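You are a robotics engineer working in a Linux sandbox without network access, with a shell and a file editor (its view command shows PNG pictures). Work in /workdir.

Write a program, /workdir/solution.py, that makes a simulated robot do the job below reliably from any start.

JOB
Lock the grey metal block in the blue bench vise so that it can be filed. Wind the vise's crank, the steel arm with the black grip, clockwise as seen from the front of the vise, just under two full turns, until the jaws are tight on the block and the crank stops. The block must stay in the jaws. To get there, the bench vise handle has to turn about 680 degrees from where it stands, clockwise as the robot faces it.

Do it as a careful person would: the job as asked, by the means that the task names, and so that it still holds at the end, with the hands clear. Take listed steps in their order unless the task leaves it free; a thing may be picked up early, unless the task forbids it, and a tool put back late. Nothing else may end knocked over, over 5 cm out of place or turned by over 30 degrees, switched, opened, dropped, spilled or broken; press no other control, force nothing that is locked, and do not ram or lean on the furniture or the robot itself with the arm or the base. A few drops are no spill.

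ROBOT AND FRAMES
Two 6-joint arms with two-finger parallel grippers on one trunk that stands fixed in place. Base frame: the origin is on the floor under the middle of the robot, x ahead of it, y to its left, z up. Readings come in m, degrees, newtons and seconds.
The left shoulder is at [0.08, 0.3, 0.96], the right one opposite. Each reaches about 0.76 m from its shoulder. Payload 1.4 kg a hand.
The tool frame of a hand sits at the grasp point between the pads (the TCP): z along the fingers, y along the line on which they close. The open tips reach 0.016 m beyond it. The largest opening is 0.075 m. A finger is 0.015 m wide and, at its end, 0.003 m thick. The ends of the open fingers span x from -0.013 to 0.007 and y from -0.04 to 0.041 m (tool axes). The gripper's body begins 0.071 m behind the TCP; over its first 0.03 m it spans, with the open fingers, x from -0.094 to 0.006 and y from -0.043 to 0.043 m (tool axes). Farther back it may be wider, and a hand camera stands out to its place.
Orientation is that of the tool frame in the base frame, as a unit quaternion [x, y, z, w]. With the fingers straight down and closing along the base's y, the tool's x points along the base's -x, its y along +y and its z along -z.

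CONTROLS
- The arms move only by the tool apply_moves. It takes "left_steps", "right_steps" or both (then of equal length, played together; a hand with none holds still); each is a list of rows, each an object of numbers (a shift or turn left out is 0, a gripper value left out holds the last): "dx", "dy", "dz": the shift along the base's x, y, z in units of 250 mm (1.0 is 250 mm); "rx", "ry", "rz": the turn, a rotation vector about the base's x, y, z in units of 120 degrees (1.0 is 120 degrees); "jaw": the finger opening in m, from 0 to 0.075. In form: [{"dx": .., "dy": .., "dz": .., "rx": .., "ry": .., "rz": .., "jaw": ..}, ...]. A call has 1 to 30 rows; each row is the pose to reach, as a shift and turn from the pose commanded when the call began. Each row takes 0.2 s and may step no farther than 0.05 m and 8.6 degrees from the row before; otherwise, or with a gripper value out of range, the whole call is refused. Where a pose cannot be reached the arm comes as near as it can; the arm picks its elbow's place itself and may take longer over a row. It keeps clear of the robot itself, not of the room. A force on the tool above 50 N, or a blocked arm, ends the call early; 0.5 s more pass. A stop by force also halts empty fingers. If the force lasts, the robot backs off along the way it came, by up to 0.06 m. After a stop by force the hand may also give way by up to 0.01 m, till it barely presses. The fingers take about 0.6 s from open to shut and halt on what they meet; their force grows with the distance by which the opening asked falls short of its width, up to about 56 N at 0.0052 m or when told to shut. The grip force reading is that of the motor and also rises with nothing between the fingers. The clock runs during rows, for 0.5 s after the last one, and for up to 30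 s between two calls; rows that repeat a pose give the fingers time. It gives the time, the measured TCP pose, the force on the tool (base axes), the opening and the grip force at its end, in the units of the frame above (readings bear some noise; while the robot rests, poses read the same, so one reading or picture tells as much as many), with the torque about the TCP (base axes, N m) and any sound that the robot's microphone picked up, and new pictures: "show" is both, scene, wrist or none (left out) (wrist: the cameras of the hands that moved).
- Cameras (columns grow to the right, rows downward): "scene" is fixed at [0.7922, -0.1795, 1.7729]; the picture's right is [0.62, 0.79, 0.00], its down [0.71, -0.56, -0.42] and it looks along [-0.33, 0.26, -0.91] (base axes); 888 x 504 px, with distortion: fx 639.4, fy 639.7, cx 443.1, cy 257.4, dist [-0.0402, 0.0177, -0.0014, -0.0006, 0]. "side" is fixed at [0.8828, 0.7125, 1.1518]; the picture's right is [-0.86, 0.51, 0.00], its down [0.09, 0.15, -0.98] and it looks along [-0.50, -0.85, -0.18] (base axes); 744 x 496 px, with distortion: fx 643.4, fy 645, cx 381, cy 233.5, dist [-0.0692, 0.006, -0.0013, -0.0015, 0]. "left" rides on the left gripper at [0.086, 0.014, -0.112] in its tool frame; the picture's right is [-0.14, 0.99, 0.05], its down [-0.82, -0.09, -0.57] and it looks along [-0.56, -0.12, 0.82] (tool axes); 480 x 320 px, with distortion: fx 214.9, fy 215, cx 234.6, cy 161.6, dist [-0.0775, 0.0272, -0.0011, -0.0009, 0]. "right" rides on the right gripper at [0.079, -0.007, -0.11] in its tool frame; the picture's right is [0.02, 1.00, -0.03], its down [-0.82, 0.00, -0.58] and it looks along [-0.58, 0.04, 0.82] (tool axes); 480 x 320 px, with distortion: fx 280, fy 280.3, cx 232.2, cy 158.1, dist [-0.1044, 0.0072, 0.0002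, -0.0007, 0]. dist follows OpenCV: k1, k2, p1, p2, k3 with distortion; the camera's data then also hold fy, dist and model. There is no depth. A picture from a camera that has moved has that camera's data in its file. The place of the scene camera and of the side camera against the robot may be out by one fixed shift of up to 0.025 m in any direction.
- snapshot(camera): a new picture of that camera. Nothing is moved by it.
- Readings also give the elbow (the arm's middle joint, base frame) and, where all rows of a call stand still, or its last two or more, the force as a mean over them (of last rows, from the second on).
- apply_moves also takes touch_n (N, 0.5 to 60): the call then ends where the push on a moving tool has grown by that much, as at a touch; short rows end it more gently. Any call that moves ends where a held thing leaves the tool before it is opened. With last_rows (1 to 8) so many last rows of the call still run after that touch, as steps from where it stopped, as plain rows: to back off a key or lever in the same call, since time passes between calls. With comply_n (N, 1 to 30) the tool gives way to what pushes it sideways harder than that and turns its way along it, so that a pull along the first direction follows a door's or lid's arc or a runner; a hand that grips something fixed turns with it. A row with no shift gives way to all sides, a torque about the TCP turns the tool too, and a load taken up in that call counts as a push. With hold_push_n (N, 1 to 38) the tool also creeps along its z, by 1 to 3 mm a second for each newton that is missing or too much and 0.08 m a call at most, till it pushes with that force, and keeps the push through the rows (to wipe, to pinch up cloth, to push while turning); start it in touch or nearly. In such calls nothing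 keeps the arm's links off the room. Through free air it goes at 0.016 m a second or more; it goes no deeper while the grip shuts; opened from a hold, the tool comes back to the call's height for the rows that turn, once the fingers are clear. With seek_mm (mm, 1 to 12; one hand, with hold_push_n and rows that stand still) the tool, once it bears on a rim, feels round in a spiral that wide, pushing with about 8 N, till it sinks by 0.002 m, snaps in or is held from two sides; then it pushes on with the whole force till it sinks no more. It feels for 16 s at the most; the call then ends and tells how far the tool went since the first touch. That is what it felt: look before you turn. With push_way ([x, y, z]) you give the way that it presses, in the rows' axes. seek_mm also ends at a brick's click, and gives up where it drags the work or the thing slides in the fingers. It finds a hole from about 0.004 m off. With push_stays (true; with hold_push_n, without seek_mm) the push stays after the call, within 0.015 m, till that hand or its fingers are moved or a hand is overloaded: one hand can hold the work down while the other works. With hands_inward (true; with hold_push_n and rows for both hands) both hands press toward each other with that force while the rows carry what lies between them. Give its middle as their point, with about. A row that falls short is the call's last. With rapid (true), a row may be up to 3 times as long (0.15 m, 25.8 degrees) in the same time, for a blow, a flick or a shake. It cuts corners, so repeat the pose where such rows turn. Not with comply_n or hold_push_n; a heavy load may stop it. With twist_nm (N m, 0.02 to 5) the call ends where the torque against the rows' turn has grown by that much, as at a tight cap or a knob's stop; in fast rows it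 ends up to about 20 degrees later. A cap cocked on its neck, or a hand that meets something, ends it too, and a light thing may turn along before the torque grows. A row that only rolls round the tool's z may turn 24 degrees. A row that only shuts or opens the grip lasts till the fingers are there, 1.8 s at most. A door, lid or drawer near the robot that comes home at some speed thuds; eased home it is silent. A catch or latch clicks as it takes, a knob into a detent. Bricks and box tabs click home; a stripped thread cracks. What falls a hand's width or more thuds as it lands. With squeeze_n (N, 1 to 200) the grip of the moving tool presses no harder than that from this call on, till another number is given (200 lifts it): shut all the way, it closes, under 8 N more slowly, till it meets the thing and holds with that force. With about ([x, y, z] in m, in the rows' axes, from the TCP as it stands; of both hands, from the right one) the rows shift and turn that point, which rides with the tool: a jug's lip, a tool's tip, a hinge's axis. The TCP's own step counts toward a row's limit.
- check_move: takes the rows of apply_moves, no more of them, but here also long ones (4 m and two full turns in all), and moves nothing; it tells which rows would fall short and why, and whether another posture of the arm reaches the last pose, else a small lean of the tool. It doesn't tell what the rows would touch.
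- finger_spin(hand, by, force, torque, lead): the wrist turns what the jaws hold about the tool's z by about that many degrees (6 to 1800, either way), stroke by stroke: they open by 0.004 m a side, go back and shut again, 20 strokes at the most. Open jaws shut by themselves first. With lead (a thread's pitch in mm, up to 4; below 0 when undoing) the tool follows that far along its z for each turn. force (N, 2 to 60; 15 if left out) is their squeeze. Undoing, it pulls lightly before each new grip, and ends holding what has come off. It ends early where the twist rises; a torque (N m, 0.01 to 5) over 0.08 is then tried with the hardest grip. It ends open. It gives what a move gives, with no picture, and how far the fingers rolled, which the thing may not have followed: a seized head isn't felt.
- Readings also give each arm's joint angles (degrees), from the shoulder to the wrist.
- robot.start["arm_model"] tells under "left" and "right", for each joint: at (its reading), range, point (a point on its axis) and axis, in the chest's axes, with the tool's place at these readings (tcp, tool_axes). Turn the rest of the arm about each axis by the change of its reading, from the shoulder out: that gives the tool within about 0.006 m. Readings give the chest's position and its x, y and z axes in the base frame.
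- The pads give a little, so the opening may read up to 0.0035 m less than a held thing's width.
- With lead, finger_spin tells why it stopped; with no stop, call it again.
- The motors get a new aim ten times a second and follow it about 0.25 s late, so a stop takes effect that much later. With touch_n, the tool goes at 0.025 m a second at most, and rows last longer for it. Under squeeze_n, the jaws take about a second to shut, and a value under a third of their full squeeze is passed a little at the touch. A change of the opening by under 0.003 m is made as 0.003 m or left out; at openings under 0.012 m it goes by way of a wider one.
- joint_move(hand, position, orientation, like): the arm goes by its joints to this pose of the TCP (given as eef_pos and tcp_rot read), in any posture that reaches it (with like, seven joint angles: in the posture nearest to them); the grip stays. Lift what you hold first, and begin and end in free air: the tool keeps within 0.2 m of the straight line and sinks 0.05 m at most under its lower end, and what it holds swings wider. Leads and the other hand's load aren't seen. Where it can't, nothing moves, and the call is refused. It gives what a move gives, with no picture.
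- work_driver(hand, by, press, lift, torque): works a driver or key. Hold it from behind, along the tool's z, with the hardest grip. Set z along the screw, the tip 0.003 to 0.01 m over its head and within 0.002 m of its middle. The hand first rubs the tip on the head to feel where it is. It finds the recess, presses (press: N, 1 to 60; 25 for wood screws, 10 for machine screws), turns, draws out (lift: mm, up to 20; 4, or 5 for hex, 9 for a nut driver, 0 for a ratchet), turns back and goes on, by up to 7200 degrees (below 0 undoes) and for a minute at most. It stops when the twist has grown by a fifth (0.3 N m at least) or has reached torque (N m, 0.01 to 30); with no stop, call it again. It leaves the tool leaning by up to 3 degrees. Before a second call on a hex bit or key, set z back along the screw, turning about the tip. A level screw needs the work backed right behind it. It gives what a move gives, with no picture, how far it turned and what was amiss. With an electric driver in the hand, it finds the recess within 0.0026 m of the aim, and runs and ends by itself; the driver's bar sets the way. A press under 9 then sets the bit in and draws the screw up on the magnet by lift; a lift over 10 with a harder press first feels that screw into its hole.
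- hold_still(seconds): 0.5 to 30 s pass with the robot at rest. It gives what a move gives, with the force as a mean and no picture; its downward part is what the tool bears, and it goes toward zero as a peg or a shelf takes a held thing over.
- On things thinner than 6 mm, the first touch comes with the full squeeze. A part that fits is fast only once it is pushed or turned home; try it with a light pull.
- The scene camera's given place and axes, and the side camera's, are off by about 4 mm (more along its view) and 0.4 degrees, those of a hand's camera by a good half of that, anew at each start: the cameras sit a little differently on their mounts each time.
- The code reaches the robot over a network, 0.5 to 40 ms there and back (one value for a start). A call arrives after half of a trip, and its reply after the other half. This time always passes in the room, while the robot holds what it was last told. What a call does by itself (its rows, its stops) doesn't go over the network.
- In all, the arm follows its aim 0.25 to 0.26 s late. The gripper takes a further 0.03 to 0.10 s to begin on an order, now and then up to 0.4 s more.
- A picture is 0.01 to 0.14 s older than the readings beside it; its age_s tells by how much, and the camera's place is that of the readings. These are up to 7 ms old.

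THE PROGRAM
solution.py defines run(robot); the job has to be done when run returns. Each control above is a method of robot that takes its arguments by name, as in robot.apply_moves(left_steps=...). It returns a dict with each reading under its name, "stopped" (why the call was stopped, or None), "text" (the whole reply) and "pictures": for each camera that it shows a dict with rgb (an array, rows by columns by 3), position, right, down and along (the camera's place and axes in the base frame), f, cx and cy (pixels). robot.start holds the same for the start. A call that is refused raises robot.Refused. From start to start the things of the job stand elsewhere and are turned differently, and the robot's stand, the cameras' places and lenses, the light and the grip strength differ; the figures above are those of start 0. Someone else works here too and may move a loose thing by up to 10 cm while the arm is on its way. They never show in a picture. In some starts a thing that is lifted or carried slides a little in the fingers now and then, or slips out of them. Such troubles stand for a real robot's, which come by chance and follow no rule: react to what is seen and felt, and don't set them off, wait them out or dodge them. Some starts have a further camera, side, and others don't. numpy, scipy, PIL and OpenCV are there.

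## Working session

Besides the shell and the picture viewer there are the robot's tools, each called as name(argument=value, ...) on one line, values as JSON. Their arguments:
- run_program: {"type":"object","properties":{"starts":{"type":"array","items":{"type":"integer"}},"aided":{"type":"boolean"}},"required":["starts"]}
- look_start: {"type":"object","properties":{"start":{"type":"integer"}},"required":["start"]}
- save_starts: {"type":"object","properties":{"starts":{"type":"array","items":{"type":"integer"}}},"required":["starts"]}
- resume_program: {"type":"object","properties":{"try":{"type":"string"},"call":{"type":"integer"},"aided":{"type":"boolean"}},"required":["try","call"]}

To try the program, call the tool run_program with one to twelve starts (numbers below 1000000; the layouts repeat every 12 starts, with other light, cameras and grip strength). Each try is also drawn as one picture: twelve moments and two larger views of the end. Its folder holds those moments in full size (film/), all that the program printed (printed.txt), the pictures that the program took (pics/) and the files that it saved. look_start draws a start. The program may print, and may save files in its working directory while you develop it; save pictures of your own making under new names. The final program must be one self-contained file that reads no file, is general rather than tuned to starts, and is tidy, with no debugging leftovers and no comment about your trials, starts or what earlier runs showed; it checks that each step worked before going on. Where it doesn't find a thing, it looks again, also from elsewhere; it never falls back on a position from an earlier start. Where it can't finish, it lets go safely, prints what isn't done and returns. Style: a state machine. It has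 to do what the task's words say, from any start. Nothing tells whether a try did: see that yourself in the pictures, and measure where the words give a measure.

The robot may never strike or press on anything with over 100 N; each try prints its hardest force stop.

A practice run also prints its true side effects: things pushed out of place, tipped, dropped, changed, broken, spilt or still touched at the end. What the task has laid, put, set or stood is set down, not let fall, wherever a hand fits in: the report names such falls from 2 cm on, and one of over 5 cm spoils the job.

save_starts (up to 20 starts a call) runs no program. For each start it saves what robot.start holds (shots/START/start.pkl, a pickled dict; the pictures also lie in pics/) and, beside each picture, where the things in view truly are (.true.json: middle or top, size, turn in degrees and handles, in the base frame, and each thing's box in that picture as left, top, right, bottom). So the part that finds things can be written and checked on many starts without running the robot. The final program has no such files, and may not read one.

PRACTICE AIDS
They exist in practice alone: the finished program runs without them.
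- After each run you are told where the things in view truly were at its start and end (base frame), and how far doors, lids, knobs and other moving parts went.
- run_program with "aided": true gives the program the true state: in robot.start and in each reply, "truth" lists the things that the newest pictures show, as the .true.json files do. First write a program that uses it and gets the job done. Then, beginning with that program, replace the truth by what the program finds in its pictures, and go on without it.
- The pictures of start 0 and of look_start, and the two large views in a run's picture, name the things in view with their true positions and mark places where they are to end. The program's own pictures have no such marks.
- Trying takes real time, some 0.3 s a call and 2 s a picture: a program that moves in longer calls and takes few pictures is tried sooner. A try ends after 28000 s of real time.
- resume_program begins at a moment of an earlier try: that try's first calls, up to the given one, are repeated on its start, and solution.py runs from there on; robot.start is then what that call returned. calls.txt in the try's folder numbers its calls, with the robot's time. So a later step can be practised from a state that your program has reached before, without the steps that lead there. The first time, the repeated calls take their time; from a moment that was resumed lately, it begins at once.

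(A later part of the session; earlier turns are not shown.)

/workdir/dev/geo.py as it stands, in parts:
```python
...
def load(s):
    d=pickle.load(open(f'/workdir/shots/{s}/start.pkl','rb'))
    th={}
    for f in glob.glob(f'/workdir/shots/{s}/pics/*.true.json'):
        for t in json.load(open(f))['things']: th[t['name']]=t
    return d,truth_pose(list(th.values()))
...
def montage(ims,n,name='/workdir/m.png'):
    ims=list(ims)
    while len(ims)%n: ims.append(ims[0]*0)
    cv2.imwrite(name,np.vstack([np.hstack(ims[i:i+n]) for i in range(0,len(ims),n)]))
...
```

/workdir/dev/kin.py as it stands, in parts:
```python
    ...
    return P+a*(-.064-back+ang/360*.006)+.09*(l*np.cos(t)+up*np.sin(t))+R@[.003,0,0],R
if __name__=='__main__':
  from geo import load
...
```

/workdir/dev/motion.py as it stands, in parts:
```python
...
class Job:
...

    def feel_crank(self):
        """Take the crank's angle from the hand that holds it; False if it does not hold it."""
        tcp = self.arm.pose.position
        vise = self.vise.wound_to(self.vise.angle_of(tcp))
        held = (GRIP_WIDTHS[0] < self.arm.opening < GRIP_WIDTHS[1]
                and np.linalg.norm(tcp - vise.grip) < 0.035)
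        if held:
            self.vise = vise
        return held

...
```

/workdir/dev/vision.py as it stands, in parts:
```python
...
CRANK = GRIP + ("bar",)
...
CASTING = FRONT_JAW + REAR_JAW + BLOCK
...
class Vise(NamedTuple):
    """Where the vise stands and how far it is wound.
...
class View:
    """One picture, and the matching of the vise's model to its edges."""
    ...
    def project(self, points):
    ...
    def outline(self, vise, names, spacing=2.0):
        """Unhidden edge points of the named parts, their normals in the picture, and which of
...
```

```bash
cd /workdir; sed -e 's/  */ /g' -e 's/feel_crank/fc/' -e 's/push 0 //' runs/010_start1/printed.txt | head -82 | cut -c1-220; echo; grep -E 'Setback|!!|find_|verify|inspect|grasp' runs/010_start3/printed.txt runs/010_start0/printed.txt -h | sed -e 's/  */ /g'| cut -c1-200
```

```text
 find_vise [ 602.3 -124.4 947.8] 0.68
 0.0 survey r ang 0.0 [0.0] err [0. 0. 0.] rot [0. 0. 0.] F [0.4 1.2 0.6] op 75.1 O [ 602.3 -124.4 947.8]
 2.8 prepare l ang 0.0 [0.0] err [0. 0. 0.] rot [0. 0. 0.] F [ 0.3 -0.3 0. ] op 75.1 O [ 602.3 -124.4 947.8]
 find_vise_near match 0.60 crank 0.73 dgrip [ -6.7 -19.1 14.2] drot [-3.4 -0.2 -1.4] ang -1.4 in tool [-36.8 37.5 137.6]
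 8.2 inspect l ang -1.4 [0.0] err [-1.4 3.1 0.8] rot [-0. 0.4 -0.1] F [-2.2 5. -1.4] op 75.1 O [ 594.7 -136.8 965.2]
 find_grip match 0.70 crank 0.60 dgrip [ 5.3 17.1 15.7] drot [-0.2 -1.6 -2.3] ang -1.4 in tool [-22.1 -17.5 72. ]
 12.9 approach l ang 7.8 [0.0] err [-2.3 -0.8 -0.3] rot [ 0.9 0.1 -0.7] F [-2.4 0.7 2.2] op 75.1 O [ 599.7 -119.8 967.6]
 find_grip match 0.80 crank 0.61 dgrip [-7. -2.3 -2.7] drot [-0. -2.5 -2.8] ang 7.8 in tool [-0.4 2.2 -4.2]
 find_grip match 0.78 crank 0.58 dgrip [-2.3 -2.9 1. ] drot [-0. -2.4 -2.7] ang 6.2 in tool [-2.6 -3.5 0.4]
 19.0 fc l ang 5.5 [-0.3] err [ 2.4 0.3 -0.8] rot [ 0.4 -0. -0. ] F [ 1.3 -0.8 0.8] op 22.0 O [117.8 -65.5 122.3 86.4]
 19.0 grasp l ang 5.5 [-0.3] err [ 2.4 0.3 -0.8] rot [ 0.4 -0. -0. ] F [ 1.3 -0.8 0.8] op 22.0 O [ 590.5 -125.3 966.8]
 20.7 fc l ang 31.9 [25.4] err [ 2. 4.9 -5.3] rot [-2.3 0.1 1.5] F [-1.4 0.4 -2.3] op 22.1 O [112.5 -54.1 125.9 59.3]
 22.2 fc l ang 58.5 [52.5] err [ 3.1 9. -5.1] rot [-2.2 0.5 1.4] F [-3.4 2.2 -4.9] op 22.0 O [101. -42.4 129.9 32.3]
 23.8 fc l ang 83.9 [79.3] err [ 3.8 12.1 -6.9] rot [-2.1 1.1 1.3] F [-4.5 1.3 -6.6] op 22.0 O [ 85.3 -33.7 135.2 5.1]
 25.3 fc l ang 106.0 [103.0] err [ 3.8 14.3 -11.8] rot [-3.7 1.3 1.5] F [-6.3 -1. -9.3] op 22.0 O [ 69.9 -29.4 139. -19.6]
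 26.6 fc l ang 125.4 [124.3] err [ 3.9 15.7 -15.9] rot [-4.2 1.5 1.8] F [-2.3 -3.9 -4.8] op 21.8 O [ 55.9 -27. 141.1 -42.2]
 27.9 fc l ang 142.1 [142.6] err [ 3.3 15.7 -19.7] rot [-4.5 1.4 2.5] F [-4.3 -5.6 -5.8] op 21.8 O [ 45.8 -26.9 141.5 -61.8]
 29.0 fc l ang 157.5 [159.2] err [ 2.7 15.5 -21.7] rot [-3.8 1. 3.4] F [-0.2 -1.3 -3.1] op 21.6 O [ 40.4 -27.6 140.6 -78.9]
 30.0 fc l ang 168.8 [171.2] err [ 3.2 13.7 -21.1] rot [-2.3 1. 3.7] F [ -7.3 -11.5 -6.7] op 21.6 O [ 39.1 -28.8 140. -90.4]
 30.7 fc l ang 168.6 [171.2] err [ 3.1 13.9 -21.3] rot [-2.3 1. 3.7] F [-3.5 -6.3 -4.1] op 21.4 O [ 39.1 -28.8 140. -90.4]
 31.9 fc l ang 173.6 [176.0] err [ 3.4 9. -25.8] rot [-0.8 1.1 2.8] F [-4.8 -8.4 -5.5] op 21.6 O [ 35.5 -27.5 141. -94.2]
 33.2 fc l ang 179.9 [182.6] err [ 3.3 7.3 -35.8] rot [1. 1.6 2. ] F [ 8.2 11.1 -4.1] op 21.6 O [ 32.4 -27.8 141.7 -100.2]
 34.7 fc l ang 187.7 [190.2] err [ 3.3 3.1 -45.2] rot [2.4 1.8 1.6] F [ 4. 4.3 -8.4] op 21.8 O [ 34.3 -30.6 141.7 -107.5]
 34.7 tighten l ang 187.7 [190.2] err [ 3.3 3.1 -45.2] rot [2.4 1.8 1.6] F [ 4. 4.3 -8.4] op 21.8 push 47 O [ 593.5 -125.6 966.8]
 35.7 fc l ang 181.7 [184.0] err [ 4.2 10.2 -48.6] rot [8. 2.4 2.7] F [ 9.1 10.5 -6.8] op 21.8 push 47 O [ 37.3 -31.4 140.4 -100.8]
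 35.7 fc l ang 181.7 [184.0] err [ 4.2 10.2 -48.6] rot [8. 2.4 2.7] F [ 9.1 10.5 -6.8] op 21.8 push 47 O [ 37.3 -31.4 140.4 -100.8]
 44.4 regrip l ang 181.7 [185.3] err [-1.3 0.3 -8.9] rot [0.1 0.5 0.2] F [-0.7 0.5 -1.9] op 75.1 push 47 O [ 593.4 -125.6 966.8]
 find_grip match 0.82 crank 0.82 dgrip [-0.3 -0.4 7.1] drot [-0. -1.8 0.1] ang 181.7 in tool [ -3.6 -11.6 0.8]
 find_grip match 0.80 crank 0.80 dgrip [ 2.6 2.7 -0.6] drot [-0.5 -2.1 -3.2] ang 177.2 in tool [-7.3 2.4 4.3]
 51.9 fc l ang 177.4 [184.2] err [ 0.4 -0.6 9.4] rot [ 1.1 -0.7 0.2] F [2.1 1.4 1. ] op 22.1 push 47 O [ 76.4 -44.8 138.4 95.1]
 51.9 grasp l ang 177.4 [184.2] err [ 0.4 -0.6 9.4] rot [ 1.1 -0.7 0.2] F [2.1 1.4 1. ] op 22.1 push 47 O [ 595.6 -123.7 966.8]
 54.6 fc l ang 209.0 [214.6] err [ -0.5 -5.1 -43.9] rot [-2.3 3.7 -0.8] F [ 7.8 8.8 -10.5] op 22.1 push 47 O [ 80.3 -59.5 136. 63.6]
 56.3 fc l ang 248.7 [253.2] err [ 0.4 -16.1 -30.1] rot [ 0.7 3.5 -1.7] F [ 16.6 6.9 -18.5] op 22.3 push 47 O [ 89.9 -64.9 131.5 30.4]
 58.2 fc l ang 297.8 [298.2] err [ 1.2 -21.9 -13.2] rot [-0.5 1.8 -3.6] F [ 13.6 -7.5 -12.2] op 22.7 push 47 O [100.6 -67.7 127.5 -7.4]
 60.5 fc l ang 351.2 [347.2] err [ 1.4 -19.2 -5.4] rot [-2.9 -0. -3.7] F [ 9.1 -9.2 -1.1] op 22.5 push 47 O [104.7 -59.9 125.6 -52.6]
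 62.2 fc l ang 386.7 [382.3] err [ 1. -14.5 -4.9] rot [-3. -1. -2.6] F [-0.2 -2.9 -3.3] op 22.0 push 47 O [100.4 -51.6 128. -87.1]
 62.2 fc l ang 386.7 [382.3] err [ 1. -14.5 -4.9] rot [-3. -1. -2.6] F [-0.2 -2.9 -3.3] op 22.0 push 47 O [100.4 -51.6 128. -87.1]
 70.4 regrip l ang 386.7 [383.1] err [-1.1 0.8 7.7] rot [ 0.1 -0.6 0.2] F [0. 1.6 3.1] op 75.1 push 47 O [ 599.1 -124.1 966.8]
 find_grip match 0.85 crank 0.74 dgrip [-1.6 -0.1 6. ] drot [-0.5 -2. 0.2] ang 386.7 in tool [-5.7 -6.5 -0.1]
 73.4 fc l ang 387.1 [381.4] err [-0.3 2. 8.5] rot [-0.4 -0.8 0.4] F [-2.3 1. 1.2] op 21.8 push 47 O [112.8 -56.7 123.1 66. ]
 73.4 grasp l ang 387.1 [381.4] err [-0.3 2. 8.5] rot [-0.4 -0.8 0.4] F [-2.3 1. 1.2] op 21.8 push 47 O [ 597.7 -122. 967.9]
 76.2 fc l ang 431.0 [422.1] err [ 3.7 -5.5 -24.6] rot [ 5.9 2.4 -1.2] F [ -8.5 4.3 -13.1] op 22.7 push 47 O [ 92.4 -32.2 132. 31.6]
 78.4 fc l ang 473.1 [466.4] err [ 4.6 2.5 -27.6] rot [ 4.6 3.2 -1.9] F [-13. -6.2 -16.3] op 22.5 push 47 O [ 62.5 -21.9 141.7 -12.5]
 80.5 fc l ang 505.6 [502.4] err [ 3.9 11.3 -42.7] rot [-0.5 3.7 -0.8] F [ -9.9 -7.9 -12.5] op 22.3 push 47 O [ 35.8 -21.9 144.9 -53.7]
 82.2 fc l ang 530.3 [530.6] err [ 3.1 16.1 -54.2] rot [-2.3 3.7 2.4] F [ 2.7 2.2 -8. ] op 22.3 push 47 O [ 33. -29.9 141. -85.8]
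 83.1 fc l ang 538.4 [540.2] err [ 3.4 13.2 -53.3] rot [0.4 3.6 3.2] F [ 9.7 10.7 -6.4] op 22.3 push 47 O [ 37. -33.5 139.4 -95.2]
 83.1 fc l ang 538.4 [540.2] err [ 3.4 13.2 -53.3] rot [0.4 3.6 3.2] F [ 9.7 10.7 -6.4] op 22.3 push 47 O [ 37. -33.5 139.4 -95.2]
 91.8 regrip l ang 538.4 [541.6] err [-2. 0.7 -3.1] rot [ 0.8 -0.1 -0.2] F [-5.6 -6. -1.8] op 74.5 push 47 O [ 600.2 -122.3 967.9]
 find_grip match 0.81 crank 0.81 dgrip [-0.3 -3.5 5.8] drot [-0.3 -1.8 0.2] ang 538.4 in tool [ 0.3 -5.1 2.3]
 find_grip match 0.81 crank 0.81 dgrip [-2.4 -1.2 -0.2] drot [ 0.1 -1.8 0.2] ang 535.0 in tool [-2.3 -2. -0.4]
 96.7 fc l ang 536.4 [541.5] err [-0.3 -0.1 -4. ] rot [0.2 0.3 0. ] F [-2.9 -4. -1.3] op 21.6 push 47 O [ 74.3 -45.5 138.1 97.3]
 96.7 grasp l ang 536.4 [541.5] err [-0.3 -0.1 -4. ] rot [0.2 0.3 0. ] F [-2.9 -4. -1.3] op 21.6 push 47 O [ 597.6 -127.6 968.4]
 99.2 fc l ang 570.2 [574.0] err [ 3.8 -9.6 -40.1] rot [-1.5 3.7 -0.6] F [ 13.1 8.1 -10. ] op 22.1 push 47 O [ 78.7 -58. 135. 64.3]
100.9 fc l ang 612.5 [614.3] err [ 5. -18.3 -25.6] rot [ 0.8 3.6 -2. ] F [ 17.5 4.9 -16.5] op 22.3 push 47 O [ 88.6 -63.8 130.7 29.3]
103.0 fc l ang 664.5 [662.6] err [ 5.5 -20.6 -7.9] rot [-1. 1.4 -3.8] F [ 15.8 -8.5 -11.8] op 22.7 push 47 O [ 99.9 -66.6 126.6 -10.4]
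104.9 fc l ang 687.3 [682.4] err [ 5.6 -15.4 -33.3] rot [-12.9 2.4 -3.1] F [ 32.7 -15.8 -26.1] op 23.4 push 47 O [101.6 -60.8 125.5 -33.9]
 !! apply_moves ['stopped in row 4 (left hand): the force on the tool passed its limit at 52 N (the readings are from after the stop); the commanded pose is now the measured one']
The left arm was stopped: stopped in row 4 (left hand): the force on the tool passed its limit at 52 N (the readings are from after the stop); the commanded pose is now the measured one
Setback: the arm was stopped while winding.
106.2 fc l ang 686.7 [683.7] err [0. 0. 0.] rot [0. 0. 0.] F [ 0.9 -1.1 -0.9] op 24.5 O [100.9 -60.6 123.7 -43. ]
110.5 recover l ang 686.7 [683.7] err [ 2.4 5. -3. ] rot [2.9 1.2 1.7] F [ 3.6 -0.5 -3.9] op 75.1 O [ 600.1 -127.8 968.4]
 !! apply_moves ["left hand out of reach, approached as far as the arm can: row 10 (row 10: the arm can't take that pose from this posture; short by 0.02 m and 6.0 degrees)"]
Setback: a move was refused (it found no way there; nothing moved).
113.0 recover l ang 686.7 [683.7] err [15.9 35.9 -5.6] rot [ 9.7 -3.1 -8.8] F [-2.6 4.2 0.2] op 75.1 O [ 600.1 -127.8 968.4]
 find_vise_near match 0.60 crank 0.71 dgrip [ 3.9 -14.5 -7.6] drot [0.2 0. 0.1] ang -36.7 in tool [ -9.2 -0.4 189.1]
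115.6 inspect l ang 683.3 [683.7] err [ 1.2 -1.4 5.3] rot [ 0. -0.6 -0.4] F [-2.1 5.8 1.2] op 75.1 O [ 604.7 -139.5 964.4]
 find_grip match 0.65 crank 0.66 dgrip [-0.3 6.8 8.1] drot [-0.2 -1.4 0.4] ang 683.3 in tool [-3.6 9.5 68.6]
118.9 approach l ang 690.0 [683.7] err [-2.7 -0.4 1.1] rot [-0.2 -0. 0.1] F [-2.3 -0.1 2.8] op 75.1 O [ 603.6 -138.9 964.1]
 find_grip match 0.72 crank 0.72 dgrip [ 3. -4.7 0.6] drot [0.3 0.6 2.6] ang 690.0 in tool [-8.8 -0.8 5.6]
 find_grip match 0.81 crank 0.81 dgrip [-0.5 -0.6 0.2] drot [0.1 0.6 3. ] ang 688.8 in tool [-3.5 -1.9 1.5]
124.8 fc l ang 690.5 [683.7] err [-0.3 -2.6 5.7] rot [ 0. -0.6 -0.2] F [-3.3 1.1 1.9] op 21.8 O [ 94.4 -59.6 131.7 -56.7]
124.8 grasp l ang 690.5 [683.7] err [-0.3 -2.6 5.7] rot [ 0. -0.6 -0.2] F [-3.3 1.1 1.9] op 21.8 O [ 606.4 -143.1 966.5]
126.1 fc l ang 692.3 [683.7] err [ 0.5 1. -21.4] rot [-9. 0.8 -0.7] F [ 11.8 -4.2 -13.5] op 22.0 O [ 94.6 -58.8 130.5 -63.8]
127.2 fc l ang 693.1 [683.7] err [ 1. -1.3 -32. ] rot [-5. 1.9 -2.1] F [ 15.2 -6.2 -18.7] op 22.3 O [ 96.2 -58.6 128.2 -63.3]
128.4 fc l ang 693.8 [683.7] err [ 1.2 -1.5 -44.2] rot [-5.7 2.3 -2.6] F [ 21.9 -9.6 -27.6] op 22.7 O [ 96.8 -58.4 127.5 -62.5]
128.4 tighten l ang 693.8 [683.7] err [ 1.2 -1.5 -44.2] rot [-5.7 2.3 -2.6] F [ 21.9 -9.6 -27.6] op 22.7 O [ 606.4 -143.1 966.5]
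128.4 fc l ang 693.8 [683.7] err [ 1.2 -1.5 -44.2] rot [-5.7 2.3 -2.6] F [ 21.9 -9.6 -27.6] op 22.7 O [ 96.8 -58.4 127.5 -62.5]
132.9 let_go l ang 693.8 [683.7] err [ 2.9 3.8 -7. ] rot [0.1 0.5 0.2] F [ 5.5 -2. -4.9] op 74.5 O [ 606.4 -143.1 966.5]
 find_vise_near match 0.62 crank 0.75 dgrip [ 1.5 -3. -15.8] drot [0.1 0.2 0.1] ang -37.6 in tool [-21.8 20.1 179.6]
136.3 verify l ang 682.4 [683.7] err [-0.5 3.3 -6.5] rot [0.8 0.2 0.3] F [ 0.7 -0.3 -1.9] op 74.5 O [ 609.3 -136.3 966.2]
Done: the crank stopped after 684 degrees.
143.2 finish l ang 682.4 [683.7] err [-1.5 -0.4 0.2] rot [ 0.3 -0.3 -0.1] F [-8.2 -0.6 -1.4] op 74.5 O [ 609.3 -136.3 966.2]

 find_vise [ 631. -127. 944.4] 0.66
 find_vise_near match 0.58 crank 0.72 dgrip [18. -0.7 13.1] drot [ 3.9 1.2 -1.8] ang -0.6 in tool [-48.5 61.1 157.4]
 6.7 inspect r ang -0.6 [0.0] err [-1.5 -0.9 1.9] rot [0.5 0.2 0.2] F [-1.9 -0.7 -0.2] op 75.0 push 0 O [ 648.8 -126.7 958.6]
 find_grip match 0.90 crank 0.86 dgrip [11.8 5. -0.2] drot [-0.2 -2.3 -0. ] ang -0.6 in tool [-10.3 4.7 79.6]
 find_grip match 0.83 crank 0.81 dgrip [-6.1 -4.2 -1. ] drot [-0.3 -2.2 -1. ] ang -0.8 in tool [ 2. -0.6 -4. ]
 find_grip match 0.83 crank 0.74 dgrip [-0.5 1.8 0.9] drot [-0.3 -2.1 -1. ] ang -1.4 in tool [-5.1 -1.6 1.7]
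 18.3 grasp r ang -1.6 [-0.7] err [-0.3 0.8 -9.2] rot [-0.4 0.4 -0.1] F [2.2 1. 0.2] op 22.0 push 0 O [ 653.9 -124. 958.7]
 find_grip match 0.78 crank 0.76 dgrip [-1.6 1.4 -9.1] drot [-0.4 -2.4 -0.8] ang 179.2 in tool [-5.9 9.5 1.8]
 find_grip match 0.82 crank 0.82 dgrip [-0.7 0.5 1.4] drot [-0.4 -2.5 -0.6] ang 185.1 in tool [-4.3 -1.1 1.4]
 40.8 grasp r ang 184.6 [182.6] err [ 0.4 0.6 -4. ] rot [-0.1 0.3 0. ] F [-2.1 0.8 -2.4] op 21.8 push 0 O [ 654.7 -123.2 958.7]
 find_grip match 0.88 crank 0.84 dgrip [ 1.7 -0.3 -2.9] drot [-0.2 -2.7 -0.6] ang 356.6 in tool [-4.4 2.5 3.9]
 61.3 grasp r ang 356.2 [357.7] err [-0.5 -1.5 2.6] rot [ 0.2 0.2 -0.2] F [-3.7 -4. 1. ] op 22.0 push 0 O [ 659.4 -123.8 958.7]
 find_grip match 0.81 crank 0.76 dgrip [-1.4 0.2 -7. ] drot [-0.8 -3.3 -0.4] ang 534.2 in tool [-3.4 8.9 0.8]
 find_grip match 0.82 crank 0.82 dgrip [-0. -1.7 0.9] drot [-0.7 -3.1 -0.6] ang 538.7 in tool [-2.9 -1.9 1.5]
 85.1 grasp r ang 539.0 [536.6] err [ 1. -0.1 -6.4] rot [0.2 0.5 0.1] F [ 0.4 -0.3 -0.3] op 21.8 push 0 O [ 661.2 -125.6 958.8]
Setback: the hand lost its hold while tightening.
 find_vise_near match 0.71 crank 0.74 dgrip [-4.2 -6.3 -1. ] drot [-0.7 0.2 -0.4] ang -38.1 in tool [ 9.4 100.5 217.7]
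110.8 inspect r ang 681.9 [682.4] err [-1.2 -2. 1.6] rot [ 0.2 -0.3 -0.4] F [-2.7 -0.6 -2. ] op 75.0 push 0 O [ 659.4 -129.5 959.3]
 find_grip match 0.72 crank 0.74 dgrip [7.5 1.6 6.1] drot [0.2 0.6 2.7] ang 681.9 in tool [-2.1 9. 73.9]
 find_grip match 0.73 crank 0.73 dgrip [-3.6 -9.8 0.4] drot [ 0. -0.9 2. ] ang 686.2 in tool [-14. -4.1 -0.6]
 find_grip match 0.71 crank 0.71 dgrip [-3.9 5.8 -3.8] drot [-0.4 -1. 1.4] ang 682.7 in tool [ 3.1 -1.4 -2.2]
 find_grip match 0.72 crank 0.72 dgrip [-0.9 2. 0.1] drot [ 0. -0. 2.3] ang 682.5 in tool [-3.4 1.8 0.5]
123.3 grasp r ang 684.1 [682.4] err [ 3.2 -6.2 9.1] rot [ 1. -1.2 -0.2] F [ 1.4 -1. -0.4] op 22.0 push 0 O [ 658.2 -131. 960.4]
 find_vise_near match 0.70 crank 0.73 dgrip [ 0.7 -2.7 -7.3] drot [-0.1 -0.1 0. ] ang -38.2 in tool [ 3.1 105.6 220.4]
137.9 verify r ang 681.8 [682.3] err [-1.5 -0. -0.6] rot [ 0.2 0. -0.2] F [-3.2 0.3 -3.8] op 74.8 push 0 O [ 659.5 -129.8 959.2]
 find_vise [629.1 35.1 946.3] 0.64
 find_vise_near match 0.50 crank 0.35 dgrip [44.1 -4.2 6.1] drot [ 1.1 -1.8 -0.3] ang 4.7 in tool [-58.6 54.7 181.8]
 find_vise_near match 0.67 crank 0.68 dgrip [23.7 -6.1 4.3] drot [ 1.2 1.3 -1.5] ang -1.0 in tool [-58.7 114.2 182.9]
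 11.5 inspect r ang -1.0 [0.0] err [ 1. 1.7 -7.7] rot [-0.6 0.1 -0.3] F [ 1. 3.1 -0.1] op 74.9 push 0 O [652. 31.3 953.5]
 find_grip match 0.74 crank 0.60 dgrip [ 0.7 11. -4.8] drot [ 0.1 -1.1 1.9] ang -1.0 in tool [-17. 7.7 69.1]
 find_grip match 0.80 crank 0.61 dgrip [ 1.4 -1.3 -2. ] drot [-0.2 -1.8 -1.5] ang -3.7 in tool [-2.8 1.4 3.9]
 20.9 grasp r ang -5.2 [-0.6] err [-0.9 1.3 4. ] rot [ 0.2 -0.3 0.1] F [-4.7 -5.8 -0.2] op 21.7 push 0 O [654.1 41.3 952.9]
 find_grip match 0.81 crank 0.79 dgrip [-0.9 1.9 -9.6] drot [-0.1 -1.8 -1.3] ang 175.6 in tool [-8.4 11.4 2.1]
 find_grip match 0.82 crank 0.82 dgrip [-0.8 0.2 2.2] drot [ 0.2 -2. -1.2] ang 181.8 in tool [-4.7 -3.1 1. ]
 43.0 grasp r ang 181.5 [176.1] err [ 0.1 1.9 -3.9] rot [-0. 0.1 0.1] F [-3.2 4.2 -1.2] op 21.7 push 0 O [655.6 43.4 953. ]
 find_grip match 0.79 crank 0.59 dgrip [-1.6 -0.6 -3.4] drot [-0.1 -2.1 -1.1] ang 356.4 in tool [-3.7 0.6 0.5]
 65.6 grasp r ang 355.5 [359.9] err [ 0.7 -1.5 3.3] rot [ 0.2 -0.1 -0.1] F [-7.5 -7.7 1.2] op 21.7 push 0 O [657. 43. 953.]
 find_grip match 0.81 crank 0.80 dgrip [ 2.2 0.6 -9. ] drot [ 0.3 -1.6 -1.3] ang 538.7 in tool [-6.2 10.8 5.3]
 find_grip match 0.82 crank 0.82 dgrip [-3.3 -4.1 2.2] drot [-0.3 -1.5 1.9] ang 544.4 in tool [-0.5 -5.2 -0.9]
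 87.9 grasp r ang 544.9 [539.6] err [-0.6 1.6 -3.7] rot [-0.2 0.1 0.4] F [-3.4 1.8 -2. ] op 21.7 push 0 O [659.2 39.3 952.8]
 find_vise_near match 0.60 crank 0.68 dgrip [ 2.7 -3.8 1. ] drot [ 0.6 -0.5 -0.1] ang -39.8 in tool [ 27.5 31.7 190.1]
112.7 verify r ang 680.2 [680.5] err [-0.4 -3.5 4.4] rot [ 0.5 -0.6 -0.6] F [-1.8 -0.8 -1.6] op 74.9 push 0 O [662.9 32.5 950.3]
```

```bash
cd /workdir/dev; cat > show.py <<'E'
import sys,pickle,glob
from vision import *
from geo import montage
def ov(pic,v,names=CASTING+CRANK,size=(660,440),txt='',crop=True):
    V=View(pic);p,n,_=V.outline(v,names,2.5);uv=V.project(p)
    ok=np.all((uv>0)&(uv<V.size),axis=1);uv=uv[ok]
    if crop and len(uv):c=(uv.min(0)+uv.max(0))/2;z=(np.array(size)/(np.ptp(uv,axis=0)+30)).min()
    else:c=V.size/2;z=(np.array(size)/V.size).min()
    M=np.array([[z,0,size[0]/2-z*c[0]],[0,z,size[1]/2-z*c[1]]])
    im=cv2.warpAffine((255*(pic['rgb'][...,::-1]/255)**.7).astype(np.uint8),M,size,flags=cv2.INTER_CUBIC)
    for q in uv*z+M[:,2]: cv2.circle(im,(int(round(q[0])),int(round(q[1]))),1,(0,255,0),-1)
    cv2.putText(im,txt,(4,18),0,.6,(0,255,255),2);return im
def logs(r): return pickle.load(open(f'/workdir/runs/{r}/log.pkl','rb'))
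if __name__=='__main__':
    ims=[]
    for a in sys.argv[1:]:
        r,ix=a.split(':');L=[e for e in logs(r) if 'pic' in e]
        for i in ix.split(','):
            e=L[int(i)];ims.append(ov(e['pic'],Vise(*e['res']),txt=f'{r} {i} {e["res"][4]:.2f}'))
    montage(ims,3)
E
python3 show.py 010_start0:1,2,3 010_start1:1,2,3 010_start3:10,11,12,13,14,15
```

```text
(no output)
```

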